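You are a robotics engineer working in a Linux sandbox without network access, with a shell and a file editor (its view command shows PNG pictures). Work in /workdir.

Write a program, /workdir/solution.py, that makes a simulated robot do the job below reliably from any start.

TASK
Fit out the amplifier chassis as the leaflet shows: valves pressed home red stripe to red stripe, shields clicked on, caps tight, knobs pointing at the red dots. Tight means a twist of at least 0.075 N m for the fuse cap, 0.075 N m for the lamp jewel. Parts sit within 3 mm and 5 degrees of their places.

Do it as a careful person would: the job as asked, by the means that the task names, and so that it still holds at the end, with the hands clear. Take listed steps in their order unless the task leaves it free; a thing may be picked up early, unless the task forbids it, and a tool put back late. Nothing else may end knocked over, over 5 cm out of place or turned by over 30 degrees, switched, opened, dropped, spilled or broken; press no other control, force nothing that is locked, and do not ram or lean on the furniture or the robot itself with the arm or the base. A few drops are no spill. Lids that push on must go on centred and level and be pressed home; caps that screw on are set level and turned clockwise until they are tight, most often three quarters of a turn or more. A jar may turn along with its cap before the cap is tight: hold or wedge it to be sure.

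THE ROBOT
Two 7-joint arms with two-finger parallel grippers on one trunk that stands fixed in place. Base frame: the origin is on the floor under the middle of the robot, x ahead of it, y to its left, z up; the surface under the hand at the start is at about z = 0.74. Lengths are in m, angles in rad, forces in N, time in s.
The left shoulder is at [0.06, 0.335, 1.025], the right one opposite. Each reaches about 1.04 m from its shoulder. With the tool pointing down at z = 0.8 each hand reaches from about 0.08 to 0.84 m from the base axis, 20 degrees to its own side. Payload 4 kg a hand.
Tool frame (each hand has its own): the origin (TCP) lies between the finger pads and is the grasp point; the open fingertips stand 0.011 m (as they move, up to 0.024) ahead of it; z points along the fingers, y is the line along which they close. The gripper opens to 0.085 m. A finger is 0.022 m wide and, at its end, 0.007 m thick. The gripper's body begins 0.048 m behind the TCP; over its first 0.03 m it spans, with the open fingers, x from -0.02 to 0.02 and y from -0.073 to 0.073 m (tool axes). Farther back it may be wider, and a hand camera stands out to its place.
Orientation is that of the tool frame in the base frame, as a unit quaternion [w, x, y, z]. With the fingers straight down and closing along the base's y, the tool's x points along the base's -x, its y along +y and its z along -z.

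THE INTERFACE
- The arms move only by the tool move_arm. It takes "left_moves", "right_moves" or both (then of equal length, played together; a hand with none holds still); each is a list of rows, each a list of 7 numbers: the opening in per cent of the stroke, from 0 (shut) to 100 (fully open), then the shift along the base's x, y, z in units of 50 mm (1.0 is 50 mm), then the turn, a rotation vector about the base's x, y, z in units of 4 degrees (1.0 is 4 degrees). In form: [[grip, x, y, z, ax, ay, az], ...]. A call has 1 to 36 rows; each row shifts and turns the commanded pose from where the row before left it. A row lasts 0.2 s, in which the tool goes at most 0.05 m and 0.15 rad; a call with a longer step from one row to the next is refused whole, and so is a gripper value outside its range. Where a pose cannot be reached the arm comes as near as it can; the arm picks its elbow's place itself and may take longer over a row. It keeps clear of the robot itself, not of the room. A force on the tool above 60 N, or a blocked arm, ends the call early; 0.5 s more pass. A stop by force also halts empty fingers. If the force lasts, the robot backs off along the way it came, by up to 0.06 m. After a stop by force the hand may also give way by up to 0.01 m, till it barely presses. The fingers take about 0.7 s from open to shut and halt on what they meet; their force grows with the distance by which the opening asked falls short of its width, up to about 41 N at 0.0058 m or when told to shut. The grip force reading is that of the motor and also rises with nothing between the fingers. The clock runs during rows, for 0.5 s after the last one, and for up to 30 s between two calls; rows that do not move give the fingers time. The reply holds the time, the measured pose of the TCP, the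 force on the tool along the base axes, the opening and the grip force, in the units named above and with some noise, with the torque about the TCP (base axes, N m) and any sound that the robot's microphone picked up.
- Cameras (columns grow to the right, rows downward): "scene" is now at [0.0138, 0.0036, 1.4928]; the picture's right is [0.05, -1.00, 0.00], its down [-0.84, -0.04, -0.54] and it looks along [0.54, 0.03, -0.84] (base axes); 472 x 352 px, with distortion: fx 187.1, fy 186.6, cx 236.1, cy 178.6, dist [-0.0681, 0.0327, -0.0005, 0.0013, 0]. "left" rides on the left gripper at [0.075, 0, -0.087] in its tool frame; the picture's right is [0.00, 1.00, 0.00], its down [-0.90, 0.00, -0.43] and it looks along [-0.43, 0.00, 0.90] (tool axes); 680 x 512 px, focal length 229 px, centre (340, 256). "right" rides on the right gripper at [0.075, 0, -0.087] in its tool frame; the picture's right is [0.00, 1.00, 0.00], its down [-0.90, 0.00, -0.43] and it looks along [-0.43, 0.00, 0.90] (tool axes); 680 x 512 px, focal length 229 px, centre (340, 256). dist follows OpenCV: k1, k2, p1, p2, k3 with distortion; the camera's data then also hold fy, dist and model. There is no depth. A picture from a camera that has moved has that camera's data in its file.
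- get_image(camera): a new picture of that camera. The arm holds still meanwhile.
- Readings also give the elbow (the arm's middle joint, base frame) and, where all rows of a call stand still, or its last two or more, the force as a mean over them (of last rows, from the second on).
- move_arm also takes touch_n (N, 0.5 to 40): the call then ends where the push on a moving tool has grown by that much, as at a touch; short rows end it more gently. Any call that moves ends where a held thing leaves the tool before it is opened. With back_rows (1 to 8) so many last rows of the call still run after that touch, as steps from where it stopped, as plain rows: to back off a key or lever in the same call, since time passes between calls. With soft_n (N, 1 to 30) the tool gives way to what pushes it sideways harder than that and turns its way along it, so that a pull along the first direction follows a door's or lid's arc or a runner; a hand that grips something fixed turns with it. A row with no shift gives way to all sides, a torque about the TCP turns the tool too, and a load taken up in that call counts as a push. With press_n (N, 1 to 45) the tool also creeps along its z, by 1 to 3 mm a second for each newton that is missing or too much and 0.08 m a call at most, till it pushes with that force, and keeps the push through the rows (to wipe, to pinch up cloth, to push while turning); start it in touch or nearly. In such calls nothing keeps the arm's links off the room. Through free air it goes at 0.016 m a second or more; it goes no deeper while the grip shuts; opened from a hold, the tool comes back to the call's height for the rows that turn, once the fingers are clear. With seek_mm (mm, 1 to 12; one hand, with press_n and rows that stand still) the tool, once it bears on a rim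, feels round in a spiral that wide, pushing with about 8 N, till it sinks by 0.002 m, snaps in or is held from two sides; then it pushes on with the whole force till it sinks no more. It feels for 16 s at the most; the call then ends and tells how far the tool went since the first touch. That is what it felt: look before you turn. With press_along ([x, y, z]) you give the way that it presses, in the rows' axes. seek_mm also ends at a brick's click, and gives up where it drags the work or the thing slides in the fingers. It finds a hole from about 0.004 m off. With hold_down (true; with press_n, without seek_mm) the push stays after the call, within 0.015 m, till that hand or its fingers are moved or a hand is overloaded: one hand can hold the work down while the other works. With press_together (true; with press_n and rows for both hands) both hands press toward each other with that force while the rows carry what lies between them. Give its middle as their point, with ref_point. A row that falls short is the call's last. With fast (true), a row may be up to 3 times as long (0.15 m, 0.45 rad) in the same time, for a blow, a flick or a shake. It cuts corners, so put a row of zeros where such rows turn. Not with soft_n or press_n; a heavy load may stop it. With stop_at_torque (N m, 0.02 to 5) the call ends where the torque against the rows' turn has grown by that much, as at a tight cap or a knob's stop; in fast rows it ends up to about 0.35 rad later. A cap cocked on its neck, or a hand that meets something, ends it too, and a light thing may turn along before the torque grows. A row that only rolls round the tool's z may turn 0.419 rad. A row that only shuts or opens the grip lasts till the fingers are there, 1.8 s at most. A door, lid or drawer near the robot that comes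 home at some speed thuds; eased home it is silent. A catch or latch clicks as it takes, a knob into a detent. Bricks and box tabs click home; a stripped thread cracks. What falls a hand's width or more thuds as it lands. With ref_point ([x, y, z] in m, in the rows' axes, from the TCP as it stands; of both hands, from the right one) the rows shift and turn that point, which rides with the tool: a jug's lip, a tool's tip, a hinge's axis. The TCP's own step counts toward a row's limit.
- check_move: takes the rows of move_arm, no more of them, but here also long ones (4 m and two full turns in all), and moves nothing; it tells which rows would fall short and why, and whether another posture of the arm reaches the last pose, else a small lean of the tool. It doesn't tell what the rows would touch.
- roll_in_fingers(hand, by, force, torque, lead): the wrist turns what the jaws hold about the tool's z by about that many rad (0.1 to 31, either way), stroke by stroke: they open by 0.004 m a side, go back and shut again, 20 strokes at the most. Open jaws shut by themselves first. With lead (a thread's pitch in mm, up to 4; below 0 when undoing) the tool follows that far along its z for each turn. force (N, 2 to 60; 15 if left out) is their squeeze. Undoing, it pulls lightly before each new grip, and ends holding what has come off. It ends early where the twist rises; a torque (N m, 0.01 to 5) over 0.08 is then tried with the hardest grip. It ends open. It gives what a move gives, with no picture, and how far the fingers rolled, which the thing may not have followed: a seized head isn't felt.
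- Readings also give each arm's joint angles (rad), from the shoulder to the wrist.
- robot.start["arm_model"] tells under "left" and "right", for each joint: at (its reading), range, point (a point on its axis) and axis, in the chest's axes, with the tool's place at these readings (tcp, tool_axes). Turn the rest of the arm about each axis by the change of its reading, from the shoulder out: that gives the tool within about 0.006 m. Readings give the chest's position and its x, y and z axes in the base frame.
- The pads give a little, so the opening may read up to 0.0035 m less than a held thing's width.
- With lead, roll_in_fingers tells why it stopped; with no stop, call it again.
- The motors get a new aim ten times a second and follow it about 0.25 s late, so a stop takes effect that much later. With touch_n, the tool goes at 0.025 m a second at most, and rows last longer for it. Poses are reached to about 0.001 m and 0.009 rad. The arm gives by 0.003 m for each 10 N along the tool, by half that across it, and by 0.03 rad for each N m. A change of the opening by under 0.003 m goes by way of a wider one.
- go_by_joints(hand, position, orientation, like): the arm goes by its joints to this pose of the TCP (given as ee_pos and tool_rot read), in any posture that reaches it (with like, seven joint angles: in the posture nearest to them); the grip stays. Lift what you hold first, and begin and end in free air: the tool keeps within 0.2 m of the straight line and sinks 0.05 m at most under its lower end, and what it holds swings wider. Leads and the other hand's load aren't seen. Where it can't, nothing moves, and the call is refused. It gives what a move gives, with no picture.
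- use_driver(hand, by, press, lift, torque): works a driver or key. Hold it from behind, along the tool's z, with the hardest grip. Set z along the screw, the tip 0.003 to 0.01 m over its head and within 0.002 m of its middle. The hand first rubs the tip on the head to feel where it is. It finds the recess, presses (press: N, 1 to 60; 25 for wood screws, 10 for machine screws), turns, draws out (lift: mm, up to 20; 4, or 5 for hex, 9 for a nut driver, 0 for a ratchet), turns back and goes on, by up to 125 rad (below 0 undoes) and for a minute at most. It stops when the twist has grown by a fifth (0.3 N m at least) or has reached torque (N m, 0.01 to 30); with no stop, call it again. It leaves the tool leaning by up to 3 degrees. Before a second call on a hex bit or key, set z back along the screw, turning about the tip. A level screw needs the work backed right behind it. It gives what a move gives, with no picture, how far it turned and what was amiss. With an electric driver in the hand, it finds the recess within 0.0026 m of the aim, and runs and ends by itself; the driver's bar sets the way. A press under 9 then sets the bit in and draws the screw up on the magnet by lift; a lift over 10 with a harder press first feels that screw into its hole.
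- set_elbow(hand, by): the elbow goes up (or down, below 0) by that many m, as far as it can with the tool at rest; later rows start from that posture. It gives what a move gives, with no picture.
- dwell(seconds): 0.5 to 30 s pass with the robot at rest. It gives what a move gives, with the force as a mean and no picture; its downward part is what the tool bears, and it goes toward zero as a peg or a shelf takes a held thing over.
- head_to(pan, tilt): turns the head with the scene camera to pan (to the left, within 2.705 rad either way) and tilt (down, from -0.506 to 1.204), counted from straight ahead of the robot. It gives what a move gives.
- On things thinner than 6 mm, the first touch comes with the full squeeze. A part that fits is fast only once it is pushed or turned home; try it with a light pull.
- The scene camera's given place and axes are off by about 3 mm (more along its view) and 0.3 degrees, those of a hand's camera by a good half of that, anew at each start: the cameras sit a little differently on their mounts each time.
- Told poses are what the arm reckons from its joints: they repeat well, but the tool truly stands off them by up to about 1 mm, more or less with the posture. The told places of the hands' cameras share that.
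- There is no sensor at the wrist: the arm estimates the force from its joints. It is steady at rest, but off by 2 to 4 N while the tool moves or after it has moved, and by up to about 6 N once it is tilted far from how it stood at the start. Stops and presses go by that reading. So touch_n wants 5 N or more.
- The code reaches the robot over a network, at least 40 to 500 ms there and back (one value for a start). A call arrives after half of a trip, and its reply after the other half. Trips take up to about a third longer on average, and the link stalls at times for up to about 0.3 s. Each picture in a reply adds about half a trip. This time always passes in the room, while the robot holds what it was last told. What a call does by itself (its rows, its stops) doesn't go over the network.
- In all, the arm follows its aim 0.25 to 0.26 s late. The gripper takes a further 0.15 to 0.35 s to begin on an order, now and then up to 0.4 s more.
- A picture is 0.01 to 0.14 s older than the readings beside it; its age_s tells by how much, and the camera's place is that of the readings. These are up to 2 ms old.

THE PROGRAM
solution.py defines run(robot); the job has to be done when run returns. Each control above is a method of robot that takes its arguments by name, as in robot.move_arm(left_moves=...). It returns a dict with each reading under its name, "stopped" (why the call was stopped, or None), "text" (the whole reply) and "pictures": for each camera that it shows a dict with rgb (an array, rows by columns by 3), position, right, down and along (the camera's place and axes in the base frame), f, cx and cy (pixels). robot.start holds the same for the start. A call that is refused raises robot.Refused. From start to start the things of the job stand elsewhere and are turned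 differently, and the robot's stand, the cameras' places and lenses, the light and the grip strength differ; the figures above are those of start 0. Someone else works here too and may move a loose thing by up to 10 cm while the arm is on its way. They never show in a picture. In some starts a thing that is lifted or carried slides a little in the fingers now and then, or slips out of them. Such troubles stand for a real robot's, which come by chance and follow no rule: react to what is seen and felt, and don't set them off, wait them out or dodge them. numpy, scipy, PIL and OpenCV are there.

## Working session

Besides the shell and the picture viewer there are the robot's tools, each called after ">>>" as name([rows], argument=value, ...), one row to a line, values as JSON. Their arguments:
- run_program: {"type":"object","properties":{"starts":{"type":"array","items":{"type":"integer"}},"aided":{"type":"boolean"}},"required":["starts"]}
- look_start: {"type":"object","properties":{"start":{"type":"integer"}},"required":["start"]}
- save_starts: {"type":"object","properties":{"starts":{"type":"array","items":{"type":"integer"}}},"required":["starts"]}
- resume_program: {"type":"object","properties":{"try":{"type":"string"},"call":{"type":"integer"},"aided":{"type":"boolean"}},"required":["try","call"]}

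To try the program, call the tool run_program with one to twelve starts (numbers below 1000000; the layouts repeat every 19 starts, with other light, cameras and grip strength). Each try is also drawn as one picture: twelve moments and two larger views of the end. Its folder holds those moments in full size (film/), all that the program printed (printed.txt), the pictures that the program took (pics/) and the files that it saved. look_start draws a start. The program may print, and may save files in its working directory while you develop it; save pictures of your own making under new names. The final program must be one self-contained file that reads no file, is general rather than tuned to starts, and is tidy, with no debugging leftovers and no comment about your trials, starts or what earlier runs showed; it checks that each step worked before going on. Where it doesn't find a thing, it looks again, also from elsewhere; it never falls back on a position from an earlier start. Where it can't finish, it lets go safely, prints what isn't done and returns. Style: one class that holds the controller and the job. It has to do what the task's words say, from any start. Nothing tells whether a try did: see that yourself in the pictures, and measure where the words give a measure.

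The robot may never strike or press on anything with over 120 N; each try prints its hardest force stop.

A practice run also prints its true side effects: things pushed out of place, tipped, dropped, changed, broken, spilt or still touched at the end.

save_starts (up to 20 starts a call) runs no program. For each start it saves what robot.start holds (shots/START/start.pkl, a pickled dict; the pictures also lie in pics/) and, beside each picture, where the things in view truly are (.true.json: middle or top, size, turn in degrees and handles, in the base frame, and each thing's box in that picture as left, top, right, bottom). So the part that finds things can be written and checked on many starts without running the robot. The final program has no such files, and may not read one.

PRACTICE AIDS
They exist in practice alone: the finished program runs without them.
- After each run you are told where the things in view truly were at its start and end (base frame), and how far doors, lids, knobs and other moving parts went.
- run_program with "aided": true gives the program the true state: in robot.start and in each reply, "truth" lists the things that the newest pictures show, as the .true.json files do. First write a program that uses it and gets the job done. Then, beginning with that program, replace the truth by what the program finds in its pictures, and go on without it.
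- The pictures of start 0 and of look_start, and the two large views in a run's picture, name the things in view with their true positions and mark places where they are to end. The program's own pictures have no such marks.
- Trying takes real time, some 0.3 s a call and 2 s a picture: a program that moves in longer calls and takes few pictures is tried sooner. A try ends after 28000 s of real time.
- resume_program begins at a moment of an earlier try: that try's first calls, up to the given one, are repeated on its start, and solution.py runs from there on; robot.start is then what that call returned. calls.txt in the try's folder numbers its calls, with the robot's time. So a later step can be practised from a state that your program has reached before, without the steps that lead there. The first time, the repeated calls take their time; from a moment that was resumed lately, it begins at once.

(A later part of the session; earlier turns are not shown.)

```bash
cd /workdir; cat src/e_job.py
```

```text
# ---------------------------------------------------------------- the job

# The leaflet's steps: kind, places, height of the seated top and length of the way in (mm), pressing force (N).
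STEPS = [('bulb', [LAMP_HOLDER], 27, 11, 10),
         ('fuse', [FUSE_HOLDER], 31.5, 18.5, 6),
         ('jewel', [LAMP_HOLDER], 32.5, 16.5, 5),
         ('fuse cap', [FUSE_HOLDER], 35.5, 14, 5),
         ('small valve', NOVAL, 62.5, 7.5, 16),
         ('shield', NOVAL, 67, 62.5, 12),
         ('power valve', OCTAL[:2], 82.5, 14.5, 25),
         ('rectifier', OCTAL[2:], 96.5, 14.5, 25),
         ('knob', SHAFTS, 19, 13.5, 10)]
SILENT = ('fuse', *SCREWED)
VALVES = ('small valve', 'power valve', 'rectifier')
TIGHT = 0.1
LEAST_TURN = 4.5
PARK = np.array([0.36, 0.63, 0.97, 0, 0, 80])
PARK_JOINTS = [-0.8, 0.35, 0, 1.7, 0, 1.1, 1.9]
LEANS = [(0, 0), (25, 0), (-25, 0), (0, 25), (0, -25)]
PUSH_LEANS = np.vstack([0.7 * np.array(LEANS), 1.2 * np.array(LEANS[1:])])
ASIDE = ['insert', 'pass'] * 9
CELL = 0.003
Mishap = RuntimeError


def count_at(places, part):
    return sum(np.linalg.norm(middle_of(part) - place) < 0.008 for place in places)


class ChassisFitter:
    """Controls both arms and does the job. A Mishap ends the current action; the job goes on from what is then known."""

    def __init__(self, robot):
        self.robot, self.read, self.snapped = robot, robot.start, False
        self.troubles = (Mishap, ValueError, robot.Refused)
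        self.mount = {hand: np.zeros(6) for hand in SIDE}
        self.offset = {hand: np.zeros(3) for hand in SIDE}
        self.bench_colour = {hand: np.array([4.9, 0.19, 0.4]) for hand in SIDE}
        self.aim = {hand: stance(*self.pose(hand)) for hand in SIDE}
        self.opening = dict.fromkeys(SIDE, FULL_WIDTH)
        self.held, self.baulked = dict.fromkeys(SIDE), dict.fromkeys(SIDE, False)
        self.origin, self.axes, self.leaflet, self.rack = None, None, [320, -320], None
        self.boxes, self.loose, self.sites = [], [], []
        self.floor, self.clutter, self.surveys = None, None, 0
        self.missing, self.doubts, self.misses, self.shunned = [], [], [], []
        self.chance = np.random.default_rng(0)

    # ------------------------------------------------------------ moving

    def pose(self, hand):
        w, x, y, z = self.read[hand + '_tool_rot']
        return np.array(self.read[hand + '_ee_pos']) - self.offset[hand], Rotation.from_quat([x, y, z, w]).as_matrix()

    def width(self, hand):
        return self.read[hand + '_gripper_width']

    def error(self, hand, goal):
        """How far (m, degrees) the tool stands from the goal."""
        (pos, axes), (wanted, wanted_axes) = self.pose(hand), pose_of(goal)
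        return np.linalg.norm(pos - wanted), np.degrees(Rotation.from_matrix(axes @ wanted_axes.T).magnitude())

    def is_at(self, hand, goal, distance, degrees):
        return all(np.less(self.error(hand, goal), (distance, degrees)))

    def rows(self, hand, stances):
        pos, axes = poses_of(np.vstack([self.aim[hand], stances]))
        turns = Rotation.from_matrix(axes[1:] @ axes[:-1].transpose(0, 2, 1)).as_rotvec(degrees=True)
        grip = np.full((len(stances), 1), 100 * min(self.opening[hand] / FULL_WIDTH, 1))
        return np.hstack([grip, np.diff(pos, axis=0) / 0.05, turns / 4]).tolist()

    def take_in(self, hand, reply, free):
        """Note a reply. After a free move the arm's aim is where it was sent; else it is where the tool stands."""
        self.read = reply
        for sound in re.findall(r'\b(snap|pop)\b', reply['text']):
            self.snapped = sound == 'snap'
        measured = stance(*self.pose(hand), self.aim[hand][5])
        share = 0.3 if free and not reply['stopped'] and self.is_at(hand, self.aim[hand], 0.003, 2) else 1
        self.aim[hand] = self.aim[hand] + share * (measured - self.aim[hand])

    def play(self, hand, stances, **options):
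        """Move through the stances. Only a touch or a press that was asked for may end that early."""
        for first in range(0, len(stances), 36):
            chunk = stances[first:first + 36]
            reply = self.robot.move_arm(**{hand + '_moves': self.rows(hand, chunk)}, **options)
            self.aim[hand] = chunk[-1]
            self.take_in(hand, reply, 'press_n' not in options)
            slipped = 'left the tool' in (reply['stopped'] or '')
            unforeseen = self.held[hand] if slipped else reply['stopped'] and not options
            self.check_loads(hand if slipped else None)
            if unforeseen:
                raise Mishap(reply['stopped'])
            if reply['stopped']:
                break

    def check_loads(self, suspect):
        """Notice when a held part is gone, draw back from where it fell, and note that place for a search."""
        for hand, held in self.held.items():
            if held and (hand == suspect or self.width(hand) < held.width - 0.004):
                self.held[hand] = None
                self.set_opening(hand, 0)
                if self.width(hand) < 0.5 * held.width:
                    self.missing.append(middle_of(placed(held, *self.pose(hand))))
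                    if not self.held[OTHER[hand]]:
                        self.slide(hand, self.aim[hand] + 0.04 * UP)
                    #D log('  SLIP at', rel(self.missing[-1]))
                    raise Mishap(f'the {held.kind} slipped out')
                self.held[hand], held.width = held, self.width(hand)

    def slide(self, hand, goal, step=0.02, **options):
        """Go straight to a goal near by."""
        goal = np.append(goal[:5], self.aim[hand][5] + wrap(goal[5] - self.aim[hand][5]))
        self.play(hand, np.vstack([between(self.aim[hand], goal, step, 4), goal]), **options)

    def arrive(self, hand, goal):
        """Go straight to a goal near by, and make up for what the arm falls short."""
        self.slide(hand, goal, 0.01)
        if not self.is_at(hand, goal, 0.0006, 0.6):
            self.aim[hand] = stance(*self.pose(hand), self.aim[hand][5])
            self.slide(hand, goal)
        if not self.is_at(hand, goal, 0.0025, 2):
            self.shunned.append((hand, goal))
            #D log('  short', hand, rel(goal[:3]), goal[3:], np.array(self.error(hand, goal)) * [1000, 1])
            raise Mishap('the arm fell short')

    def set_opening(self, hand, width):
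        if width != self.opening[hand] or width == 0:
            self.opening[hand] = width
            self.play(hand, np.tile(self.aim[hand], (2, 1)))

    def press(self, hand, force, **options):
        """Press down. A stretched arm gives outward under a heavy load, so a hard push leans toward the shoulder."""
        inward = (SHOULDER[hand] - self.aim[hand][:3]) * [1, 1, 0]
        lean = 0.5 * max(np.linalg.norm(inward) - 0.47, 0) * (force > 20)
        along = unit(lean * unit(inward) - EZ).tolist()
        self.play(hand, np.tile(self.aim[hand], (6, 1)), press_n=force, press_along=along, **options)

    def scenery(self, but=None):
        parts = [p for p in self.loose if not self.is_astray(p) or trust(p) > 0.7 and self.open_sites(p.kind)]
        parts += [site.part for site in self.sites if site.part]
        return self.boxes + [p for p in parts if not (but and overlap(p, but))]

    def other_hand(self, hand):
        other = OTHER[hand]
        width = open_width(self.held[other].kind) if self.held[other] else self.width(other)
        return [placed(b, *self.pose(other)) for b in hand_boxes(width)]

    def things(self, hand):
        load = self.held[OTHER[hand]]
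        return self.scenery() + self.other_hand(hand) + ([placed(load, *self.pose(OTHER[hand]))] if load else [])

    def haze(self):
        """The room that things may take up which have not been seen yet, or have been moved since."""
        boxes = [layer(35 if self.surveys else 108)]
        for part in self.loose:
            height = (bounds(part)[1][2] - radius_of(part.kind) * abs(part.axis[2]) - BENCH_Z) / MM
            if trust(part) > 0.75 and height > 35:
                boxes.append(box('haze', (-115, -115, 0), (115, 115, height), np.append(part.top[:2], BENCH_Z)))
        return boxes

    def travel(self, hand, goal):
        """Go to a goal round all that is known."""
        held, start = self.held[hand], self.aim[hand]
        spheres = np.vstack([hand_balls(round(self.width(hand), 3))] + ([load_balls(held)] if held else []))
        for end in windings(hand, start, goal):
            way = plan_route(hand, spheres, start, end, self.things(hand), self.haze(), self.origin[0] - 0.14)
            if way is None:
                continue
            legs = [np.vstack([between(a, b, 0.028 if held else 0.045, 7), b])
                    for a, b in zip(way, way[1:]) if abs(a - b).max() > 1e-6]
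            stances = np.vstack(legs or [end])
            coarse = stances[::-(len(stances) // 37 + 1)][::-1]
            if 'every row is in reach' in self.robot.check_move(**{hand + '_moves': self.rows(hand, coarse)})['text']:
                self.play(hand, stances)
                if self.is_at(hand, end, 0.004, 3):
                    return
                break
        self.shunned.append((hand, goal))
        self.baulked[hand] = True
        #D log('  noway', hand, rel(start[:3]), start[3:], '->', rel(goal[:3]), goal[3:], 'route' if way is not None else 'no route', np.array(self.error(hand, goal)) * [1000, 1]); keep('noway', goal=goal, hand=hand, **state())
        raise Mishap('no way there')

    def is_wound(self, hand, most):
        """Whether the shoulder's joints have wandered from their usual posture."""
        _, pitch, roll = self.read[hand + '_joint angles'][:3]
        return pitch < -0.2 or abs(roll) > most

    def park(self, hand):
        """Take the hand out of the way, and bring its arm back to the usual posture."""
        goal = PARK * [1, SIDE[hand], 1, 1, 1, SIDE[hand]]
        if not self.is_at(hand, goal, 0.02, 10):
            try:
                self.travel(hand, goal)
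            except Mishap:
                self.travel(hand, np.array([min(self.aim[hand][0], self.origin[0]), self.aim[hand][1], PARK[2], *self.aim[hand][3:]]))
        if self.is_wound(hand, 0.7) or not self.is_at(hand, goal, 0.02, 10):
            x, y, z, w = Rotation.from_matrix(pose_of(goal)[1]).as_quat()
            #D log('  unwind', hand, self.read[hand + '_joint angles'])
            self.take_in(hand, self.robot.go_by_joints(hand=hand, position=list(goal[:3]), orientation=[w, x, y, z],
                                                       like=PARK_JOINTS), False)
            #D log('  unwound', hand, self.read[hand + '_joint angles'])

    def straighten(self, hand):
        """Park an arm whose shoulder has wandered far, or less far if the arm has just found no way."""
        wound, self.baulked[hand] = self.is_wound(hand, 0.7 if self.baulked[hand] else 1.45), False
        if wound:
            self.park(hand)

    def make_room(self, hand):
        """Park the other hand, unless it holds a part out to this one."""
        if not self.held[OTHER[hand]]:
            self.park(OTHER[hand])

    # ------------------------------------------------------------ looking

    def picture(self, camera):
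        return self.robot.get_image(camera=camera)['pictures'][camera]

    def snap(self, hand):
        view = make_view(self.picture(hand), self.mount[hand])
        view.pos = view.pos - self.offset[hand]
        hidden = hand_mask(view, *self.pose(hand), self.width(hand))
        develop(view, self.boxes + self.other_hand(hand), hidden, self.bench_colour[hand])
        self.bench_colour[hand] = view.bench_colour
        return view

    def tour(self, hand, stances, take, enough=None):
        """Take a picture at each of the stances that can be reached, till there are enough."""
        pictures = []
        for goal in stances:
            if len(pictures) == enough:
                break
            try:
                self.straighten(hand)
                self.travel(hand, goal)
            except Mishap:
                continue
            self.set_opening(hand, FULL_WIDTH)
            pictures.append(take(hand))
        return pictures

    def look_at(self, hand, part, count, leans=LEANS):
        self.make_room(hand)
        targets = part.top - np.outer([0.1, 0.3, 0.7], part.axis) * length_of(part.kind)
        anchor = targets[1] + self.chance.uniform(-0.008, 0.008, 3)
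        valve = part if part.kind in VALVES and part.mark is not None else None
        stances = plan_views(hand, targets, [anchor], leans, (0.13, 0.16, 0.2), 0, self.aim[hand],
                             self.things(hand) + [layer(10)], count + 3, valve)
        views = self.tour(hand, stances, self.snap, count)
        if len(views) < 2:
            raise Mishap(f'no view of the {part.kind}')
        return views

    def look_over(self, hand, low, high, count):
        """Pictures of a rectangle of the bench, taken from above all that may stand on it."""
        def grid(step):
            xs, ys = (np.arange(a + self.chance.uniform(0, step / 2), b, step) for a, b in zip(low, high))
            return np.array([(x, y, BENCH_Z + 0.015) for x in xs for y in ys])

        self.make_room(hand)
        targets = grid(0.04)
        for b in self.boxes:
            if b.name in ('chassis', 'rack'):
                targets[box_gap(b, targets) < 0, 2] += 2 * b.half[2]
        targets = targets[np.all([box_gap(b, targets) > 0.002 for b in self.boxes], 0)]
        stances = plan_views(hand, targets, grid(0.08), LEANS, (0.22, 0.26), BENCH_Z + 0.145, self.aim[hand],
                             self.things(hand), count)
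        return self.tour(hand, short_tour(hand, self.aim[hand], stances), self.snap)

    def on_chassis(self, points):
        """Points in the chassis' own frame."""
        return (points - self.origin) @ self.axes

    def is_astray(self, part):
        """Whether a loose part lies on the chassis."""
        return all(abs(self.on_chassis(middle_of(part))[:2]) < (0.087, 0.155))

    def remember(self, views, low, high, count):
        """Bring what is known of a rectangle of the bench up to date."""
        self.clutter[bench_seen(views, self.floor)] = 0
        kinds = [kind for kind in SHAPES if kind == 'thumb nut' or self.open_sites(kind)]
        found = find_parts(views, kinds, self.boxes, [*low, BENCH_Z + 0.003], [*high, BENCH_Z + 0.105], count)
        unseen = []
        for part in self.loose:
            middle = middle_of(part)
            near = best_views(views, middle, 7) if ((low < middle[:2]) & (middle[:2] < high)).all() else []
            if len(near) < 2:
                unseen.append(part)
                continue
            again = settle(near, part, self.boxes)
            if trust(again) < 0.5:
                if trust(part) > 0.8 and self.open_sites(part.kind):
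                    self.missing.append(middle)
                continue
            if np.linalg.norm(middle_of(again) - middle) < 0.003 and angle(again.axis, part.axis) < 10:
< truncated lines 297-653 >
...    self.slide(plan.hand, self.aim[plan.hand] + 0.03 * UP, 0.005, touch_n=15)

    def bring_on(self, hand):
        """Take the held part one step nearer to its place."""
        held = self.held[hand]
        self.make_room(hand)
        marks = None if held.mark is None else held.mark[None]
        plans = self.plan_sequels(hand, held, marks, self.scenery(), self.free_spots(None), tried=held.failed)
        plan = min(plans, key=lambda p: p.cost[0])
        if not np.isfinite(plan.cost[0]):
            raise Mishap(f'no way on with the {held.kind}')
        held.failed.append(plan.way)
        #D log('on', hand, plan.way, plan.cost[0], stance(plan.pos[0], plan.axes[0])[3:] if plan.way != 'pass' else ''); keep('on', plan=plan, **state())
        if plan.way == 'insert':
            self.insert(hand, plan.site, plan.axes[0])
        elif plan.way == 'pass':
            self.pass_on(hand)
        else:
            self.set_down(hand, stance(plan.pos[0], plan.axes[0]))

    def set_down(self, hand, goal):
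        held = self.held[hand]
        self.travel(hand, goal + 0.018 * UP)
        self.slide(hand, goal - 0.004 * UP, 0.003, touch_n=5)
        part = placed(held, *self.pose(hand))
        part.top[2] += BENCH_Z - lowest(part.kind, part.top, part.axis)
        self.loose.append(Record(kind=part.kind, top=part.top, axis=part.axis, mark=part.mark, score=CLEAR[part.kind]))
        #D log('  down', vs(self.loose[-1]), 'above', (self.pose(hand)[0][2] - goal[2]) * 1000)
        self.let_go(hand, held.kind)

    def plan_meeting(self, giver):
        """Where the giver should hold its part for the other hand to take it, and how that hand will."""
        held, meetings, best = self.held[giver], [], None
        for z, tilt in product((0.11, 0.16), (-45, -20, 0, 20, 45, 70, 90)):
            axis = turn(EX, SIDE[giver] * tilt) @ EZ
            middle = np.array([min(self.origin[0] - 0.13, 0.46), 0, BENCH_Z + z])
            pos, axes = tool_poses(held, middle + axis * length_of(held.kind) / 2, axis)
            cost = 3 * z + ramp(SIDE[giver] * axes[:, 1, 2], -0.3, 0.3)
            cost = self.pose_costs(giver, open_width(held.kind), pos, axes, self.scenery(), cost)
            meetings.append((cost.min(), stance(pos[cost.argmin()], axes[cost.argmin()])))
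        for cost, goal in sorted(meetings, key=lambda m: m[0]):
            hand = [placed(b, *pose_of(goal)) for b in hand_boxes(open_width(held.kind))]
            plan = self.plan_grip([OTHER[giver]], [placed(held, *pose_of(goal))], hand, (best[0] if best else 14) - cost, blind=True)
            if plan:
                best = cost + plan.cost, goal, plan
        if not best:
            raise Mishap(f'the {held.kind} cannot be passed on')
        return best[1:]

    def pass_on(self, giver):
        taker, held = OTHER[giver], self.held[giver]
        goal, plan = self.plan_meeting(giver)
        self.travel(giver, goal)
        part = placed(held, *self.pose(giver))
        lean = stance(plan.pos, plan.axes)[3:5]
        views = self.look_at(taker, part, 3, [lean, lean / 2, (0, 0), lean / 2 + (0, 25), lean / 2 - (0, 25)])
        fits = [polish(views, held.kind, middle_of(part) - slid * part.axis, end * part.axis, None, 'free')
                for slid, end in product((0, 0.006), (1, -1))]
        part = max(fits, key=lambda fit: appeal(views, fit) + 0.04 * fit.axis @ part.axis)
        part.mark, _ = find_mark(views, part)
        #D log('  in air', goal[3:], vs(part), 'moved', (part.top - placed(held, *self.pose(giver)).top) * 1000)
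        plan = self.plan_grip([taker], [part], self.other_hand(taker)) if trust(part) > 0.55 else None
        if not plan:
            raise Mishap(f'the {held.kind} cannot be taken over')
        self.grasp(plan, views, None)
        self.let_go(giver, held.kind)

    def study_load(self, hand, view):
        """Note how the held part has turned in the fingers, if the view shows that well enough."""
        held, (pos, axes) = self.held[hand], self.pose(hand)
        part = placed(held, pos, axes)
        if part.mark is not None:
            mark, doubt = refine_mark([(view, part)], part.mark)
            #D log('  load', vs(part), 'turned', wrap(bearing(mark) - bearing(part.mark)), 'sg', doubt)
            if doubt < 2 and angle(mark, part.mark) > (0 if held.kind == 'knob' else 5):
                held.mark = axes.T @ mark

    def seat_stance(self, hand, site, axes):
        """The tool's stance, turned about as these axes are, at which the held part sits in its place."""
        held = self.held[hand]
        axes = swing(axes @ held.axis, EZ) @ axes
        if site.mark is not None and held.mark is not None:
            axes = turn(EZ, bearing(site.mark) - bearing(axes @ held.mark)) @ axes
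        return stance(site.top - axes @ held.top, axes)

    def insert(self, hand, site, axes):
        self.travel(hand, self.seat_stance(hand, site, axes) + (site.way + 0.012) * UP)
        view = self.snap(hand)
        self.study_load(hand, view)
        seat = self.seat_stance(hand, site, axes)
        misses = [seen - self.origin - self.axes @ place for place, seen in sight_landmarks(view, self.origin, self.axes, 0.004)]
        #D log('  hover', vs(placed(self.held[hand], *self.pose(hand))), 'marks', len(misses), np.median(misses, 0) * 1000 if misses else '')
        if len(misses) > 1:
            seat[:2] += np.median(misses, 0)[:2]
        for twist in (0, 7, -7) if site.kind in VALVES else (0, 0):
            goal = seat + [0, 0, 0, 0, 0, twist]
            self.arrive(hand, goal + (site.way + 0.009) * UP)
            if self.drive_home(hand, site, goal):
                return self.finish(hand, site)
            self.slide(hand, self.aim[hand] + (site.way + 0.004) * UP, 0.004, touch_n=30)
        raise Mishap(f'the {site.kind} did not go in')

    def drive_home(self, hand, site, seat):
        """Lower the held part into its place and press it; returns whether it snapped in or, if silent, went in."""
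        def height():
            return self.pose(hand)[0][2] - seat[2]

        self.snapped = False
        self.slide(hand, seat - 0.004 * UP, 0.004, touch_n=6)
        #D log('  touch', (self.pose(hand)[0] - seat[:3]) * 1000, self.snapped, self.read[hand + '_ft_force'])
        if height() < -0.003 and not self.snapped:
            return False
        if height() < 0.009 and not self.snapped:
            self.press_home(hand, site, site.force)
            #D log('  press', (self.pose(hand)[0] - seat[:3]) * 1000, self.snapped, self.read[hand + '_ft_force'])
        if not (height() < 0.004 if site.kind in SILENT else self.snapped):
            self.press(hand, site.force, seek_mm=3)
            #D log('  seek', (self.pose(hand)[0] - seat[:3]) * 1000, self.snapped, self.read[hand + '_ft_force'])
        return -0.003 < height() < 0.009 if site.kind in SILENT else self.snapped

    def press_home(self, hand, site, force):
        """Press the held part into its place, and set a valve upright again if that has pushed it aslant."""
        before = self.aim[hand][:2]
        self.press(hand, force)
        if self.snapped and site.kind in VALVES and np.linalg.norm(self.aim[hand][:2] - before) > 0.001:
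            #D log('  upright', (self.aim[hand][:2] - before) * 1000)
            self.slide(hand, np.append(before, self.aim[hand][2:]))

    def roll(self, hand, site, by, **options):
        """Turn a cap between the fingers along its thread, and count how far it has been turned."""
        self.held[hand] = None
        self.take_in(hand, self.robot.roll_in_fingers(hand=hand, by=by, force=15, lead=float(np.sign(by)), **options), False)
        self.opening[hand] = self.width(hand)
        site.turned += np.copysign(float(re.search(r'fingers rolled: (\S+)', self.read['text'])[1]), by)

    def screw_down(self, hand, site):
        """Turn the cap till the twist shows it tight. One that binds at once is cocked, not tight."""
        for _ in range(4):
            self.roll(hand, site, 14, torque=TIGHT)
            if 'rose to the torque' in self.read['text']:
                return site.turned > LEAST_TURN
        return False

    def finish(self, hand, site):
        """Tighten the part if it screws on, let go of it and see how it sits."""
        site.part = Record(kind=site.kind, top=site.top, axis=EZ, mark=site.mark)
        site.tries += 1
        site.fast = self.screw_down(hand, site) if site.kind in SCREWED else site.kind == 'fuse' or self.snapped
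        self.let_go(hand, site.kind)
        self.check(site, [self.snap(hand)] + self.look_at(hand, site.part, 2))

    def check(self, site, views):
        """Measure the part at a site, and note whether it sits as it should."""
        kind, middle = site.kind, middle_of(site)
        part = polish(views, kind, middle, EZ, None, 'slide', (0.8, 0.4, 0.2))
        other = max((polish(views, kind, middle + dz * EZ, EZ, None, 'free') for dz in (0.002, 0.007, 0.014)), key=trust)
        #D gain = trust(other) - trust(part)
        if trust(other) > trust(part) + (0.15 if site.fast else 0.05) and other.top[2] > site.top[2] - 0.003:
            part = other
        site.seated = np.linalg.norm(middle_of(part) - middle) < 0.0027 and angle(part.axis, EZ) < 4.5
        part.mark, doubt = find_mark(views, part)
        if site.seated and part.mark is not None and kind in VALVES[1:]:
            part.mark = match_stripes(views, site, part.mark)
        site.part, site.done = part, False
        #D log('check', vs(part), 'sg', doubt, 'off', (part.top - site.top) * 1000, 'other', gain, (middle_of(other) - middle) * 1000, angle(other.axis, EZ), site.fast); keep('check', site=site, **state())
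        if trust(part) < 0.45:
            site.part = None
            self.missing.append(site.top)
            return
        patience = min(site.tries - 1, 3)
        aligned = site.mark is None or part.mark is not None and angle(part.mark, site.mark) + doubt < 2.2 + 0.7 * patience
        site.done = site.seated and aligned and (site.fast or patience == 3 and kind not in SCREWED)

    def correct(self, site):
        """Take hold of a part that sits badly, and set it right in its place or lift it out for a new try."""
        plan = self.plan_grip(SIDE, [site.part])
        views = self.look_at(plan.hand if plan else nearer_hand(site.top), site.part, 3)
        self.check(site, views)
        if site.done or not site.part:
            return
        plan = self.plan_grip(SIDE, [site.part])
        if not plan:
            raise Mishap(f'no grip on the {site.kind}')
        self.snapped = site.fast
        self.grasp(plan, views, None)
        hand, near = plan.hand, np.linalg.norm(site.part.top - site.top) < 0.006
        if plan.way == 'insert' and near and site.kind not in SCREWED and (site.tries % 3 or site.seated and site.fast):
            seat = self.seat_stance(hand, site, plan.axes)
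            self.slide(hand, np.concatenate([self.aim[hand][:3] if site.seated else [*seat[:2], self.aim[hand][2]], seat[3:]]))
            if not (site.seated and self.snapped):
                self.press_home(hand, site, site.force + 4)
            return self.finish(hand, site)
        if site.turned:
            held = self.held[hand]
            self.roll(hand, site, -min(site.turned, 13) - 2)
            self.set_opening(hand, 0)
            self.held[hand], site.turned = held, 0
        site.part = None
        self.slide(hand, self.aim[hand] + (site.way + 0.012) * UP, 0.004, touch_n=35)

    # ------------------------------------------------------------ the steps

    def holder(self):
        return next((hand for hand in SIDE if self.held[hand]), None)

    def fit_all(self, kind):
        """Fill every site of this kind; returns whether that was achieved."""
        self.shunned = []
        for _ in range(36 + 6 * len(self.open_sites(kind))):
            misfits = [site for site in self.open_sites(kind) if site.part]
            try:
                for hand in SIDE:
                    self.straighten(hand)
                holder = self.holder()
                if holder and self.held[holder].kind == kind:
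                    self.bring_on(holder)
                elif holder:
                    self.put_down(holder)
                elif self.missing:
                    self.search(self.missing.pop())
                elif misfits:
                    self.correct(misfits[0])
                elif self.open_sites(kind) and self.surveys < 5:
                    self.pick_up(kind)
                else:
                    break
            except self.troubles as trouble:
                #D if not isinstance(trouble, Mishap): log(traceback.format_exc()); print0('CRASH')
                print(f'{kind}: {trouble}')
        return not self.open_sites(kind)

    def do_job(self):
        self.find_chassis()
        for hand in SIDE:
            self.calibrate_hand(hand)
            self.survey(hand)
        self.surveys = 1
        for kind, *_ in STEPS:
            if not self.fit_all(kind):
                return

    def put_down(self, hand):
        """Stand or lay the held part on a free spot of the bench."""
        plans = self.plan_sequels(hand, self.held[hand], None, self.scenery(), self.free_spots(None), tried=ASIDE)
        plan = min((p for p in plans if p.way in ('stand', 'lay')), key=lambda p: p.cost[0])
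        if not np.isfinite(plan.cost[0]):
            raise Mishap(f'no place for the {self.held[hand].kind}')
        self.set_down(hand, stance(plan.pos[0], plan.axes[0]))

    def lower_and_release(self, hand):
        self.slide(hand, np.concatenate([self.aim[hand][:2], [BENCH_Z], self.aim[hand][3:]]), 0.005, touch_n=5)
        self.let_go(hand, self.held[hand].kind)

    def stand_clear(self):
        """Put down whatever is still held and take both hands away from the work."""
        for hand in sorted(SIDE, key=lambda h: bool(self.held[h])):
            for release in (self.put_down, self.put_down, self.put_down, self.lower_and_release, self.lower_and_release):
                try:
                    if self.held[hand]:
                        release(hand)
                    self.park(hand)
                    break
                except self.troubles as trouble:
                    #D if not isinstance(trouble, Mishap): log(traceback.format_exc()); print0('CRASH')
                    print(f'{hand} hand: {trouble}')

    def run(self):
        try:
            self.do_job()
        except Exception as trouble:
            #D if not isinstance(trouble, Mishap): log(traceback.format_exc()); print0('CRASH')
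            print(f'stopped: {trouble}')
        if self.boxes:
            self.stand_clear()
        left = [kind for kind, *_ in STEPS if self.open_sites(kind) or not self.sites]
        print('not done: ' + ', '.join(left) if left else 'all parts are fitted')


def run(robot):
    ChassisFitter(robot).run()
```

```bash
cd /workdir; sed -n 295,655p src/e_job.py
```

```text
                continue
            if np.linalg.norm(middle_of(again) - middle) < 0.003 and angle(again.axis, part.axis) < 10:
                again.score = max(again.score, (again.score + part.score) / 2)
            if trust(again) > 0.75:
                found.append(again)
            else:
                unseen.append(part)
        found = strongest([p for p in found if trust(p) > 0.55 and self.may_be_loose(p)])
        for part in found:
            part.mark, _ = find_mark(best_views(views, part.top, 8), part)
        self.loose = strongest(found + [p for p in unseen if not any(trust(q) > 0.75 and overlap(p, q) for q in found)])

    def may_be_loose(self, part):
        """False for a part in its place, and for the pictures of parts on the leaflet."""
        x, y, _ = self.on_chassis(middle_of(part)) / MM
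        fitted = any(overlap(part, site.part) for site in self.sites if site.part)
        return not fitted and not (x > 60 and abs(y) < 150) and not (x > 135 and self.leaflet[1] < y < self.leaflet[0])

    def furnish(self):
        self.boxes = furniture(self.origin, self.axes, self.leaflet, self.rack)

    def find_chassis(self):
        picture = self.robot.start['pictures']['scene']
        for pan, tilt in ((0, 0.9), (0.3, 1.05), (-0.3, 0.8), (None, None)):
            score, self.origin, yaw = spot_chassis(make_view(picture))
            if score > 0.75:
                self.axes = turn(EZ, yaw)
                return self.furnish()
            if pan is not None:
                for hand in SIDE:
                    self.slide(hand, np.append([0.33, SIDE[hand] * 0.46], self.aim[hand][2:]), 0.04)
                self.robot.head_to(pan=pan, tilt=tilt)
                picture = self.picture('scene')
        raise Mishap('the chassis was not found')

    def calibrate_hand(self, hand):
        """Find the camera's mount, and where this arm takes the chassis to be. The first hand fixes the frame."""
        self.make_room(hand)
        side, yaw = SIDE[hand], bearing(self.axes[:, 0])
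        for x, z in ((-0.02, 0.09), (-0.04, 0.1), (-0.01, 0.12)):
            stances = [np.array([*(self.origin + self.axes @ [x, side * y, z]), side * lean, 0, side * spin])
                       for y, lean, spin in ((0, 0, 0), (-0.07, 0, 0), (0, 25, 0), (0, -25, 0), (0, 0, 180), (0.07, 0, 90))]
            pictures = self.tour(hand, stances, self.picture)
            result = calibrate(pictures, self.origin, yaw) if pictures else None
            if result:
                break
        else:
            raise Mishap('the sockets were not found')
        self.mount[hand], origin, yaw = result
        if not self.sites:
            self.lay_out(np.append(origin[:2], BENCH_Z + CHASSIS_HEIGHT), turn(EZ, yaw))
        self.offset[hand] = origin - self.origin
        #D log('calibrated', hand, len(pictures), self.mount[hand] * 1000, origin * 1000, yaw)
        self.aim[hand] = stance(*self.pose(hand))

    def lay_out(self, origin, axes):
        self.origin, self.axes = origin, axes
        self.furnish()
        self.sites = [Record(kind=kind, top=origin + axes @ np.array([x, y, top]) * MM, axis=EZ, way=way * MM, force=force,
                             mark=axes @ EX * (1 if kind == 'knob' else -1) if kind in MARK else None,
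                             part=None, done=False, seated=False, fast=False, turned=0, tries=0)
                      for kind, places, top, way, force in STEPS for x, y, _ in places]
        self.floor = plane_grid(np.append(origin[:2], BENCH_Z + 0.004), np.eye(3), 110, 180, CELL)
        self.clutter = np.ones(self.floor.shape[:2], np.float32)

    def survey(self, hand):
        """Look over this hand's half of the bench for the leaflet's edge, the rack and the parts."""
        self.make_room(hand)
        side = SIDE[hand]
        stances = [np.array([*(self.origin + self.axes @ [x, side * y, 0.125]), 0, lean, side * yaw])
                   for x, y, lean, yaw in ((0, 0.31, -20, 50), (0.02, 0.39, 0, 90), (0.02, 0.245, 0, 270))]
        views = self.tour(hand, stances, self.snap)
        for view in views:
            set_depth(view, furniture(self.origin, self.axes, (100, -100), None))
        self.leaflet[side < 0] = find_leaflet_edge(views, self.origin, self.axes, side)
        self.furnish()
        reach, count = (0.4, 11) if self.surveys < 2 else (0.48, 15)
        low = self.origin[:2] + [-0.22, min(-side * 0.01, side * reach)]
        high = low + [0.51, reach + 0.01]
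        views += self.look_over(hand, low, high, count)
        self.rack = find_rack(views, self.origin) or self.rack
        self.furnish()
        for view in views:
            set_depth(view, self.boxes)
        #D log('survey', hand, len(views), self.leaflet, self.rack and rel(self.rack.centre))
        self.remember(views, low, high, 8 + 4 * self.surveys)
        #D log('  ', *[f'{p.kind}{rel(middle_of(p))}{angle(p.axis, EZ):.0f}/{trust(p):.2f}' for p in self.loose if side * rel(p.top)[1] > -10]); keep('survey', **state())

    def search(self, place):
        """Look round the place where a part was last known to be."""
        low, high = np.maximum(place[:2] - 0.14, self.origin[:2] - [0.22, 1]), place[:2] + 0.14
        self.remember(self.look_over(nearer_hand(place), low, high, 6), low, high, 4)
        #D log('search', rel(place), *[vs(p) for p in self.loose if np.linalg.norm(p.top - place) < 0.25 and trust(p) > 0.65 and p.kind == next(s.kind for s in self.sites if not s.done)]); keep('search', **state())

    def doubts_about(self, part):
        return count_at(self.doubts, part)

    def inspect(self, hand, part):
        """The part as seen from near by, and those views."""
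        views, middle = self.look_at(hand, part, 4), middle_of(part)
        self.remember(views, middle[:2] - 0.06, middle[:2] + 0.06, 2)
        same = [p for p in self.loose if p.kind == part.kind and overlap(p, part)]
        if not same:
            raise Mishap(f'the {part.kind} is not there')
        fresh = settle(views, same[0], self.boxes)
        enough = (0.78 if length_of(part.kind) < 0.04 else 0.68) - 0.04 * min(self.surveys, 2.5)
        if trust(fresh) < enough - 0.1 or (trust(fresh) + trust(part)) / 2 < enough:
            self.doubts.append(middle_of(same[0]))
            #D log('unclear', hand, vs(fresh))
            raise Mishap(f'the {part.kind} is not plain to see')
        vars(same[0]).update(vars(fresh), mark=find_mark(views, fresh)[0])
        #D log('seen', hand, vs(same[0]), 'sg', find_mark(views, fresh)[1], 'was', trust(part))
        return same[0], views

    # ------------------------------------------------------------ choosing

    def open_sites(self, kind):
        return [site for site in self.sites if site.kind == kind and not site.done]

    def pose_costs(self, hand, width, pos, axes, things, cost=0, bound=np.inf, most=None):
        """What it costs to have the hand at each of these poses, and to come there and go again opened this wide."""
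        ends = np.concatenate([pos, pos - STANDOFF * axes[:, :, 2], pos + STANDOFF * EZ])
        slack = leeway(hand, ends, np.tile(axes, (3, 1, 1))).reshape(3, -1).min(0)
        cost = cost + strain(slack) + (angle(axes[:, :, 2], -EZ) / 60) ** 2
        for who, goal in self.shunned:
            there, turned = pose_of(goal)
            alike = np.einsum('pij,ij->p', axes, turned) > 1 + 2 * np.cos(np.radians(25))
            cost = cost + 2 * (who == hand) * alike * (np.linalg.norm(pos - there, axis=1) < 0.1)
        able = np.argsort(cost)[:most]
        able = able[cost[able] < bound]
        total = np.full(len(pos), np.inf)
        if len(able):
            sweep = pos[able] - np.multiply.outer(np.linspace(0, STANDOFF, 4), axes[able, :, 2])
            gaps = clearance(hand, hand_balls(width), sweep.reshape(-1, 3), np.tile(axes[able], (4, 1, 1)), things)
            total[able] = cost[able] + tightness(gaps.reshape(4, -1).min(0))
        return total

    def clutter_at(self, points):
        """For each row of points: the share of them that is low over a spot not seen to be bare bench."""
        cells = (points - self.floor[0, 0])[..., 1::-1] / CELL
        return (lookup(self.clutter, cells) * (points[..., 2] < BENCH_Z + 0.014)).mean(-1)

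    def free_spots(self, but):
        """Two places on the bench in front of the chassis, within both hands' reach, with room round them."""
        spots = np.array([(self.origin[0] - x, y, BENCH_Z) for x in (0.145, 0.165) for y in np.arange(-0.16, 0.17, 0.02)])
        ring = plane_grid(np.zeros(3), np.eye(3), 3, 3, 0.008).reshape(-1, 3)
        room = np.min([gap_to(thing, spots + 0.01 * EZ) for thing in self.scenery(but)], 0)
        order = spots[np.argsort(self.clutter_at(spots[:, None] + ring) - 20 * np.minimum(room, 0.055) + abs(spots[:, 1]))]
        return order[0], next(s for s in order if np.linalg.norm(s - order[0]) > 0.07)

    def plan_insertions(self, hand, grip, marks, things, bound):
        """For each open site and each direction that the mark may have in the hand: cost and pose of the tool there."""
        for site in self.open_sites(grip.kind):
            if site.part and any(thing is site.part for thing in things):
                continue
            pos, axes = tool_poses(grip, site.top, EZ)
            cost = 0.4 - 2 * SIDE[hand] * self.on_chassis(site.top)[1]
            if site.kind in VALVES:
                cost = cost + 0.8 * ramp(angle(axes[:, :, 0], site.mark), 60, 150)
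            cost = self.pose_costs(hand, open_width(grip.kind), pos, axes, things, cost, bound)
            k = [cost.argmin()] if marks is None else (marks @ (site.mark @ axes).T).argmax(1)
            yield Record(way='insert', site=site, cost=cost[k], pos=pos[k], axes=axes[k])

    def plan_sequels(self, hand, grip, marks, things, spots, bound=np.inf, tried=(), blind=False):
        """The ways to go on with a part in this grip. Marks lists the directions that its mark may have, if known."""
        kind, sequels = grip.kind, []
        for price, way in sorted((price + 2.5 * tried.count(way), way) for way, price in ways_on(grip).items()):
            plans = []
            if price >= bound:
                break
            if way == 'insert' and (marks is not None or kind not in MARK or blind):
                plans = list(self.plan_insertions(hand, grip, marks, things, bound - price))
            elif way == 'pass':
                reach = [leeway(OTHER[hand], *tool_poses(grips(kind)[0], site.top + STANDOFF * EZ, EZ)).max()
                         for site in self.open_sites(kind)]
                plans = [Record(way=way, cost=np.array([0.6 + min(strain(max(reach)), 3)]))]
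            elif way != 'insert':
                rests = [(s + EZ * length_of(kind), EZ) for s in spots] if way == 'stand' else [
                    (s + EZ * radius_of(kind) + axis * length_of(kind) / 2, axis) for s in spots for axis in (EX, -EX)]
                pos, axes = (np.concatenate(p) for p in zip(*(tool_poses(grip, *rest) for rest in rests)))
                cost = self.pose_costs(hand, open_width(kind), pos[::3], axes[::3], things, 0, bound - price, 16)
                k = [cost.argmin()]
                plans = [Record(way=way, cost=cost[k], pos=pos[::3][k], axes=axes[::3][k])]
            for plan in plans:
                plan.cost = plan.cost + price
                bound = min(bound, plan.cost.max())
            sequels += plans
        return sequels

    def plan_grip(self, hands, parts, in_the_way=(), bound=np.inf, blind=False, tried=()):
        """The cheapest way for one of the hands to take one of the parts, counting what has to follow; or None.

        A blind plan takes it that a mark not seen so far will turn out to lie well.
        """
        kind, best = parts[0].kind, None
        spots, scenery = self.free_spots(parts[0]), [self.scenery(part) for part in parts]
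        for least, _, grip in sorted((g.cost + min(ways_on(g).values()), k, g) for k, g in enumerate(grips(kind))):
            if least >= bound:
                break
            for hand, (part, things) in product(hands, zip(parts, scenery)):
                pos, axes, cost = grip_poses(grip, part, is_lying(part) and not in_the_way)
                tips = fingertips(pos, axes, open_width(kind))
                digging = (tips[..., 2].min(1) < lowest(kind, part.top, part.axis) + 0.0008) & (not in_the_way)
                cost = np.where(digging, np.inf, cost + 3 * self.clutter_at(tips))
                cost = self.pose_costs(hand, open_width(kind), pos, axes, things + list(in_the_way), cost, bound - least)
                if not np.isfinite(cost).any():
                    continue
                cost += grip.cost + self.chance.uniform(0, 0.7 * self.doubts_about(part) + 1e-6, len(cost))
                marks = None if part.mark is None else part.mark @ axes
                for sequel in self.plan_sequels(hand, grip, marks, things, spots, bound - cost.min(), tried, blind):
                    total = cost + sequel.cost
                    if total.min() < bound:
                        bound, k = total.min(), total.argmin()
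                        best = Record(cost=bound, hand=hand, part=part, grip=grip, pos=pos[k], axes=axes[k], way=sequel.way)
        return best

    def plan_push(self, part):
        """The hand, first stance and last stance of shut fingers that push a part toward more room; or None."""
        things, middle = self.scenery(part), middle_of(part)
        level = lowest(part.kind, part.top, part.axis) + 0.002
        for shift in shifts_to_room(part, things, self.origin[0] - 0.18):
            way = unit(shift)
            turns = [(0, 0, 0, *lean, bearing(way) + yaw) for lean in PUSH_LEANS for yaw in range(0, 360, 90)]
            spots = [(along * length_of(part.kind) * part.axis + aside * np.cross(EZ, way), back + radius_of(part.kind))
                     for along, aside, back in product((-0.33, 0, 0.33), (-0.006, 0, 0.006), (0.012, 0.018))]
            axes = np.tile(poses_of(turns)[1], (len(spots), 1, 1))
            aside, back = (np.repeat(column, len(turns), 0) for column in zip(*spots))
            pos = middle + aside - np.outer(back, way) - reach_of_tips(0) * axes[:, :, 2]
            pos[:, 2] += level - fingertips(pos, axes, 0)[..., 2].min(1)
            poor = (glancing(part, pos, axes, shift) / 0.0025) ** 2 + 50 * abs(aside @ np.cross(EZ, way)) + abs(axes[:, :, 0] @ way)
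            poor += 3 * self.clutter_at(fingertips(pos, axes, 0)) + self.chance.uniform(0, 0.5, len(poor))
            costs = {}
            for hand in SIDE:
                cost = self.pose_costs(hand, 0, pos, axes, things + [part], poor, 9)
                for share in (0.4, 0.8, 1.2):
                    cost = self.pose_costs(hand, 0, pos + share * shift, axes, things, cost, most=60)
                costs[hand] = cost
            hand = min(SIDE, key=lambda h: costs[h].min())
            k = costs[hand].argmin()
            if costs[hand][k] < 14:
                return hand, stance(pos[k], axes[k]), stance(pos[k] + 1.2 * shift, axes[k])
        return None

    # ------------------------------------------------------------ handling

    def push_out(self, hand, first, last):
        """Push a part that is hemmed in to where the fingers can get round it."""
        #D log('push', hand, rel(first[:3]), first[3:], (last - first)[:3] * 1000)
        self.make_room(hand)
        self.set_opening(hand, 0)
        self.travel(hand, drawn_back(first))
        self.slide(hand, first, 0.005, touch_n=6)
        if self.is_at(hand, first, 0.004, 3):
            self.slide(hand, last, 0.003, touch_n=8)
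            self.slide(hand, self.aim[hand] + 0.06 * (first - last))
        self.slide(hand, drawn_back(self.aim[hand]), 0.012)
        self.missing.append(self.aim[hand][:3])

    def clear_round(self, part):
        """Pick up the nearest part that hems this one in, to set it aside."""
        gaps = {k: gap_to(p, middle_of(part)) for k, p in enumerate(self.loose)
                if p is not part and p.kind in GRIP and trust(p) > 0.75}
        for other in [self.loose[k] for k in sorted(gaps, key=gaps.get) if gaps[k] < 0.03 + length_of(part.kind) / 2]:
            plan = self.plan_grip(SIDE, [other], bound=22, tried=ASIDE)
            if plan:
                other, views = self.inspect(plan.hand, other)
                plan = self.plan_grip(SIDE, [other], bound=22, tried=ASIDE)
            if plan:
                self.doubts = []
                return self.take(plan, views)
        raise Mishap(f'no grip on the {part.kind}')

    def grasp(self, plan, views, solids):
        """Take a part as planned, after a last look from just in front of it."""
        #D log('grasp', plan.hand, 'slant', plan.grip.slant, plan.way, plan.cost, stance(plan.pos, plan.axes)[3:]); keep('grasp', plan=plan, **state())
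        hand, part, kind = plan.hand, plan.part, plan.part.kind
        self.make_room(hand)
        self.set_opening(hand, open_width(kind))
        self.travel(hand, drawn_back(stance(plan.pos, plan.axes)))
        view = self.snap(hand)
        glimpse = polish([view], kind, middle_of(part), part.axis, None, 'shift', (0.6,))
        if trust(glimpse) < 0.45 and solids and not self.doubts_about(part):
            self.doubts.append(middle_of(part))
            raise Mishap(f'the {kind} seems to have been moved')
        views = views + [view, view]
        fresh = settle(views, part, solids) if solids else polish(views, kind, middle_of(part), part.axis, None, 'free', (1, 0.4))
        fresh.mark, _ = find_mark(views[:-1], fresh)
        #D log('  glimpse', trust(glimpse), vs(fresh))
        tilt = swing(part.axis, fresh.axis)
        goal = stance(middle_of(fresh) + tilt @ (plan.pos - middle_of(part)), tilt @ plan.axes)
        self.arrive(hand, drawn_back(goal, STANDOFF - 0.01))
        self.slide(hand, goal, 0.005, touch_n=8)
        if self.is_at(hand, goal, 0.0025 if self.read['stopped'] and plan.grip.slant > 60 else 0.004, 3):
            if self.read['stopped']:
                self.slide(hand, drawn_back(self.aim[hand], 0.001))
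            self.set_opening(hand, 0)
            #D log('  shut', self.width(hand) * 1000, self.read[hand + '_grasp_force'], 'off', (self.pose(hand)[0] - goal[:3]) * 1000, 'F', self.read[hand + '_ft_force'])
            if 1.3 * radius_of(kind) < self.width(hand) < 2 * radius_of(kind) + 0.003:
                return self.note_hold(hand, fresh, plan.grip)
        #D log('  missed', 'off', (self.pose(hand)[0] - goal[:3]) * 1000, 'F', self.read[hand + '_ft_force'], self.read[hand + '_ft_torque'])
        self.note_miss(part)
        self.shunned += [(hand, goal), (hand, goal + [0, 0, 0, 0, 0, 180])]
        self.let_go(hand, kind)
        raise Mishap(f'the fingers missed the {kind}')

    def note_hold(self, hand, part, grip):
        """Note how the part lies in the hand; the fingers have brought it into the plane between them."""
        pos, axes = self.pose(hand)
        held = placed(part, -axes.T @ pos, axes.T)
        held.top, held.axis = held.top * [1, 0, 1], unit(held.axis * [1, 0, 1])
        if held.mark is not None:
            held.mark = unit(held.mark - held.axis * (held.mark @ held.axis))
        held.slant, held.free, held.width, held.failed = grip.slant, grip.free, self.width(hand), []
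        self.held[hand] = held

    def let_go(self, hand, kind):
        self.held[hand] = None
        self.set_opening(hand, open_width(kind))
        self.slide(hand, drawn_back(self.aim[hand]), 0.012)

    def pick_up(self, kind):
        parts = [p for p in self.loose if p.kind == kind and self.doubts_about(p) < (3 if trust(p) > 0.75 else 1)]
        parts = sorted(parts, key=lambda p: 0.1 * self.doubts_about(p) - trust(p))[:len(self.open_sites(kind))]
        if not parts:
            self.doubts = []
            for hand in SIDE:
                self.survey(hand)
            self.surveys += 1
            return
        sure = [p for p in parts if trust(p) > 0.8] or parts[:1]
        plan = self.plan_grip(SIDE, [p for p in sure if self.is_astray(p)] or sure, blind=True)
        part, views = self.inspect(plan.hand, plan.part) if plan else self.inspect(nearer_hand(sure[0].top), sure[0])
        plan = self.plan_grip(SIDE, [part])
        push = self.plan_push(part) if self.wants_push(part, plan) else None
        if plan and not push:
            return self.take(plan, views)
        #D keep('nogrip', part=part, **state())
        self.note_miss(part)
        if push:
            self.push_out(*push)
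        else:
            self.clear_round(part)

    def wants_push(self, part, plan):
        """Whether to push the part before gripping it. Where one means keeps failing, the others get their turn."""
        misses = count_at(self.misses, part) % 3
        if not plan:
            return misses < 2
        gap = clearance(plan.hand, hand_balls(open_width(part.kind)), plan.pos[None], plan.axes[None], self.scenery(part))
        return misses == (0 if is_lying(part) and gap[0] < 0.003 else 2)

    def note_miss(self, part):
        self.doubts.append(middle_of(part))
        self.misses.append(middle_of(part))

    def take(self, plan, views):
        self.grasp(plan, views, self.boxes)
        self.loose = [p for p in self.loose if p is not plan.part]
        self.slide(plan.hand, self.aim[plan.hand] + 0.03 * UP, 0.005, touch_n=15)

    def bring_on(self, hand):
```

```bash
cd /workdir; sed -n 590,622p runs/030_start227/calls.txt | cut -c1-330; cat dev/tail.py; cat dev/pz.py
```

```text
590 976.3 s move_arm
591 978.6 s move_arm
592 978.8 s check_move
593 986.6 s move_arm
594 990.5 s move_arm
595 990.6 s check_move
596 991.6 s move_arm
597 1021.8 s check_move
598 1027.0 s move_arm
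599 1057.1 s check_move
600 1059.2 s move_arm
601 1059.5 s check_move
602 1063.1 s move_arm
603 1063.2 s get_image
604 1063.7 s check_move
605 1069.7 s move_arm
606 1069.8 s get_image
607 1070.1 s check_move
608 1072.4 s move_arm
609 1072.5 s get_image
610 1072.8 s check_move
611 1077.2 s move_arm
612 1077.4 s check_move
613 1082.4 s move_arm
614 1082.5 s get_image
615 1083.8 s move_arm
616 1084.8 s move_arm
617 1085.8 s move_arm
618 1087.1 s move_arm
619 1087.2 s check_move
620 1094.8 s move_arm
621 1095.1 s check_move
622 1099.1 s move_arm


# ---------------------------------------------------------------- dev only
import pickle, time, traceback, resource, builtins
np.set_printoptions(precision=1, suppress=True, linewidth=250)
TN = {'fuse': 'fuse', 'pilot bulb': 'bulb', 'fuse cap': 'fuse cap', 'lamp jewel': 'jewel', 'small valve': 'small valve', 'valve shield': 'shield',
      'power valve': 'power valve', 'rectifier valve': 'rectifier', 'amplifier knob': 'knob'}
DEV = Record(f=None, job=None, truth=[], n=0, t0=time.time(), call=0)


def log(*a):
    print0(f"{DEV.job.read['clock'] if DEV.job else 0:.0f}#{DEV.call}", *[f'{x:.2f}' if isinstance(x, (float, np.floating)) else x for x in a], file=DEV.f)


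print0 = builtins.print


def print(*a):
    log('!!', *a)
    if 'fitted' in a[0] or 'not done' in a[0]:
        print0(*a)


def rel(p):
    return np.round((p - DEV.job.origin) * 1000).astype(int)


def vs(part):
    """part against the latest truth"""
    m = middle_of(part)
    s = f'{part.kind}@{rel(m)} tilt {angle(part.axis, EZ):.0f}' + (f' tr {trust(part):.2f}' if hasattr(part, 'score') else '')
    if part.kind in MARK:
        s += ' mark ' + ('None' if part.mark is None else f'{bearing(part.mark):.1f}')
    for truth in DEV.truth[::-1]:
        T = [t for t in truth if TN.get(t['name']) == part.kind and np.linalg.norm(t['centre'] - m) < 0.02]
        if T:
            t = min(T, key=lambda t: np.linalg.norm(t['centre'] - m))
            s += f" |err {(m - t['centre']) * 1000} ttilt {t['tilt']}"
            if part.kind in MARK and part.mark is not None and t['tilt'] < 8:
                s += f" merr {wrap(bearing(part.mark) - t['yaw'] - (90 if part.kind == 'knob' else -90)):.1f}"
            break
    return s


def keep(name, **data):
    pickle.dump(data, open(f'{name}_{DEV.call}.pk', 'wb'))


def state():
    j = DEV.job
    return {k: v for k, v in vars(j).items() if k not in ('robot', 'read', 'floor', 'troubles')} | {'read': {k: v for k, v in j.read.items() if k not in ('pictures', 'arm_model')}}


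class Proxy:
    def __init__(s, r):
        s.r, s.start, s.Refused = r, dict(r.start), r.Refused
        if 'scene' not in (s.start.get('pictures') or {}):
            s.start['pictures'] = r.get_image(camera='scene')['pictures']

    def __getattr__(s, name):
        def call(**k):
            try:
                reply = getattr(s.r, name)(**k)
            except s.Refused as e:
                log('REFUSED', name, e)
                raise
            DEV.call += 1
            if name == 'get_image':
                DEV.truth = (DEV.truth + [reply.get('truth') or []])[-3:]
                h = k['camera']
                if h in SIDE:
                    j = DEV.job
                    pickle.dump(dict(reply['pictures'][h], hand=h, pose=j.pose(h), width=j.width(h), mount=j.mount[h], offset=j.offset[h], truth=reply.get('truth'),
                                     other=j.other_hand(h), bench=j.bench_colour[h], held=j.held[h]), open(f'p{DEV.call}.pkl', 'wb'))
            elif name == 'check_move':
                if 'every row' not in reply['text']:
                    log('  check', reply['text'][:330])
            else:
                extra = [l for l in reply['text'].split('\n') if not l.startswith(('left_', 'right_', 'chest', 'head', 'clock', 'stopped')) and 'allow a turn' not in l and l]
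                stop = reply['stopped'] or ''
                if extra or stop and 'as much as was asked' not in stop:
                    log('  >', name, {a: b for a, b in k.items() if 'moves' not in a and a not in ('press_along', 'hand')}, stop[:200], extra)
            return reply
        return call


def run(robot):
    DEV.f = open('log.txt', 'w', buffering=1)
    DEV.job = ChassisFitter(Proxy(robot))
    try:
        DEV.job.run()
    except Exception:
        log(traceback.format_exc())
        print0('CRASH')
    log('END cpu', time.process_time(), 'real', time.time() - DEV.t0, 'MB', resource.getrusage(0).ru_maxrss // 1024)
"""helpers on job pictures"""
from ds import *
import re
def num(f): return int(re.findall(r'(\d+)\.pkl?$',f)[0])
def pics(run): return sorted(glob.glob(f'/workdir/runs/{run}/p[0-9]*.pkl'),key=num)
def rawview(p):
    v=make_view(p,p['mount']); v.pos=v.pos-p['offset']; return v
def dview(p,boxes):
    v=rawview(p); return develop(v,boxes+p['other'],hand_mask(v,*p['pose'],p['width']),p['bench'])
def crop(v,point,half=0.03,size=240,up=EZ):
    """virtual camera looking at point"""
    z=unit(point-v.pos); x=unit(np.cross(z,up)); y=np.cross(z,x)
    g=plane_grid(point,np.stack([y,x],1),size//2,size//2,half*2/size)
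    return cv2.remap(v.rgb,np.float32(project(v,g)),None,cv2.INTER_CUBIC)
def sheet(ims,cols,f='/workdir/v/a.png',labels=None):
    h,w=ims[0].shape[:2]; rows=(len(ims)+cols-1)//cols
    W=np.zeros((rows*h,cols*w,3),np.uint8)
    for i,im in enumerate(ims):
        im=np.ascontiguousarray(im)
        if labels: cv2.putText(im,labels[i],(2,12),cv2.FONT_HERSHEY_SIMPLEX,0.4,(255,255,0),1)
        W[i//cols*h:(i//cols+1)*h,i%cols*w:(i%cols+1)*w]=im
    save(W,f)
TN={'fuse':'fuse','pilot bulb':'bulb','fuse cap':'fuse cap','lamp jewel':'jewel','small valve':'small valve','valve shield':'shield','power valve':'power valve','rectifier valve':'rectifier','amplifier knob':'knob'}
def shots(run,a,b,name,pick=lambda t:True,half=0.045,size=220,up=EX):
    ims,lab=[],[]
    for f in pics(run):
        if a<=num(f)<=b:
            p=L(f); T=[t for t in p['truth'] or [] if TN.get(t['name'])==name and pick(t)]
            if T:
                v=rawview(p); t=min(T,key=lambda t:np.linalg.norm(t['centre']-v.pos)); ims.append(crop(v,np.array(t['centre']),half,size,up)); lab.append(f"{run[4:]} {num(f)} t{t['tilt']} d{np.linalg.norm(t['centre']-v.pos):.2f}")
    return ims,lab
```

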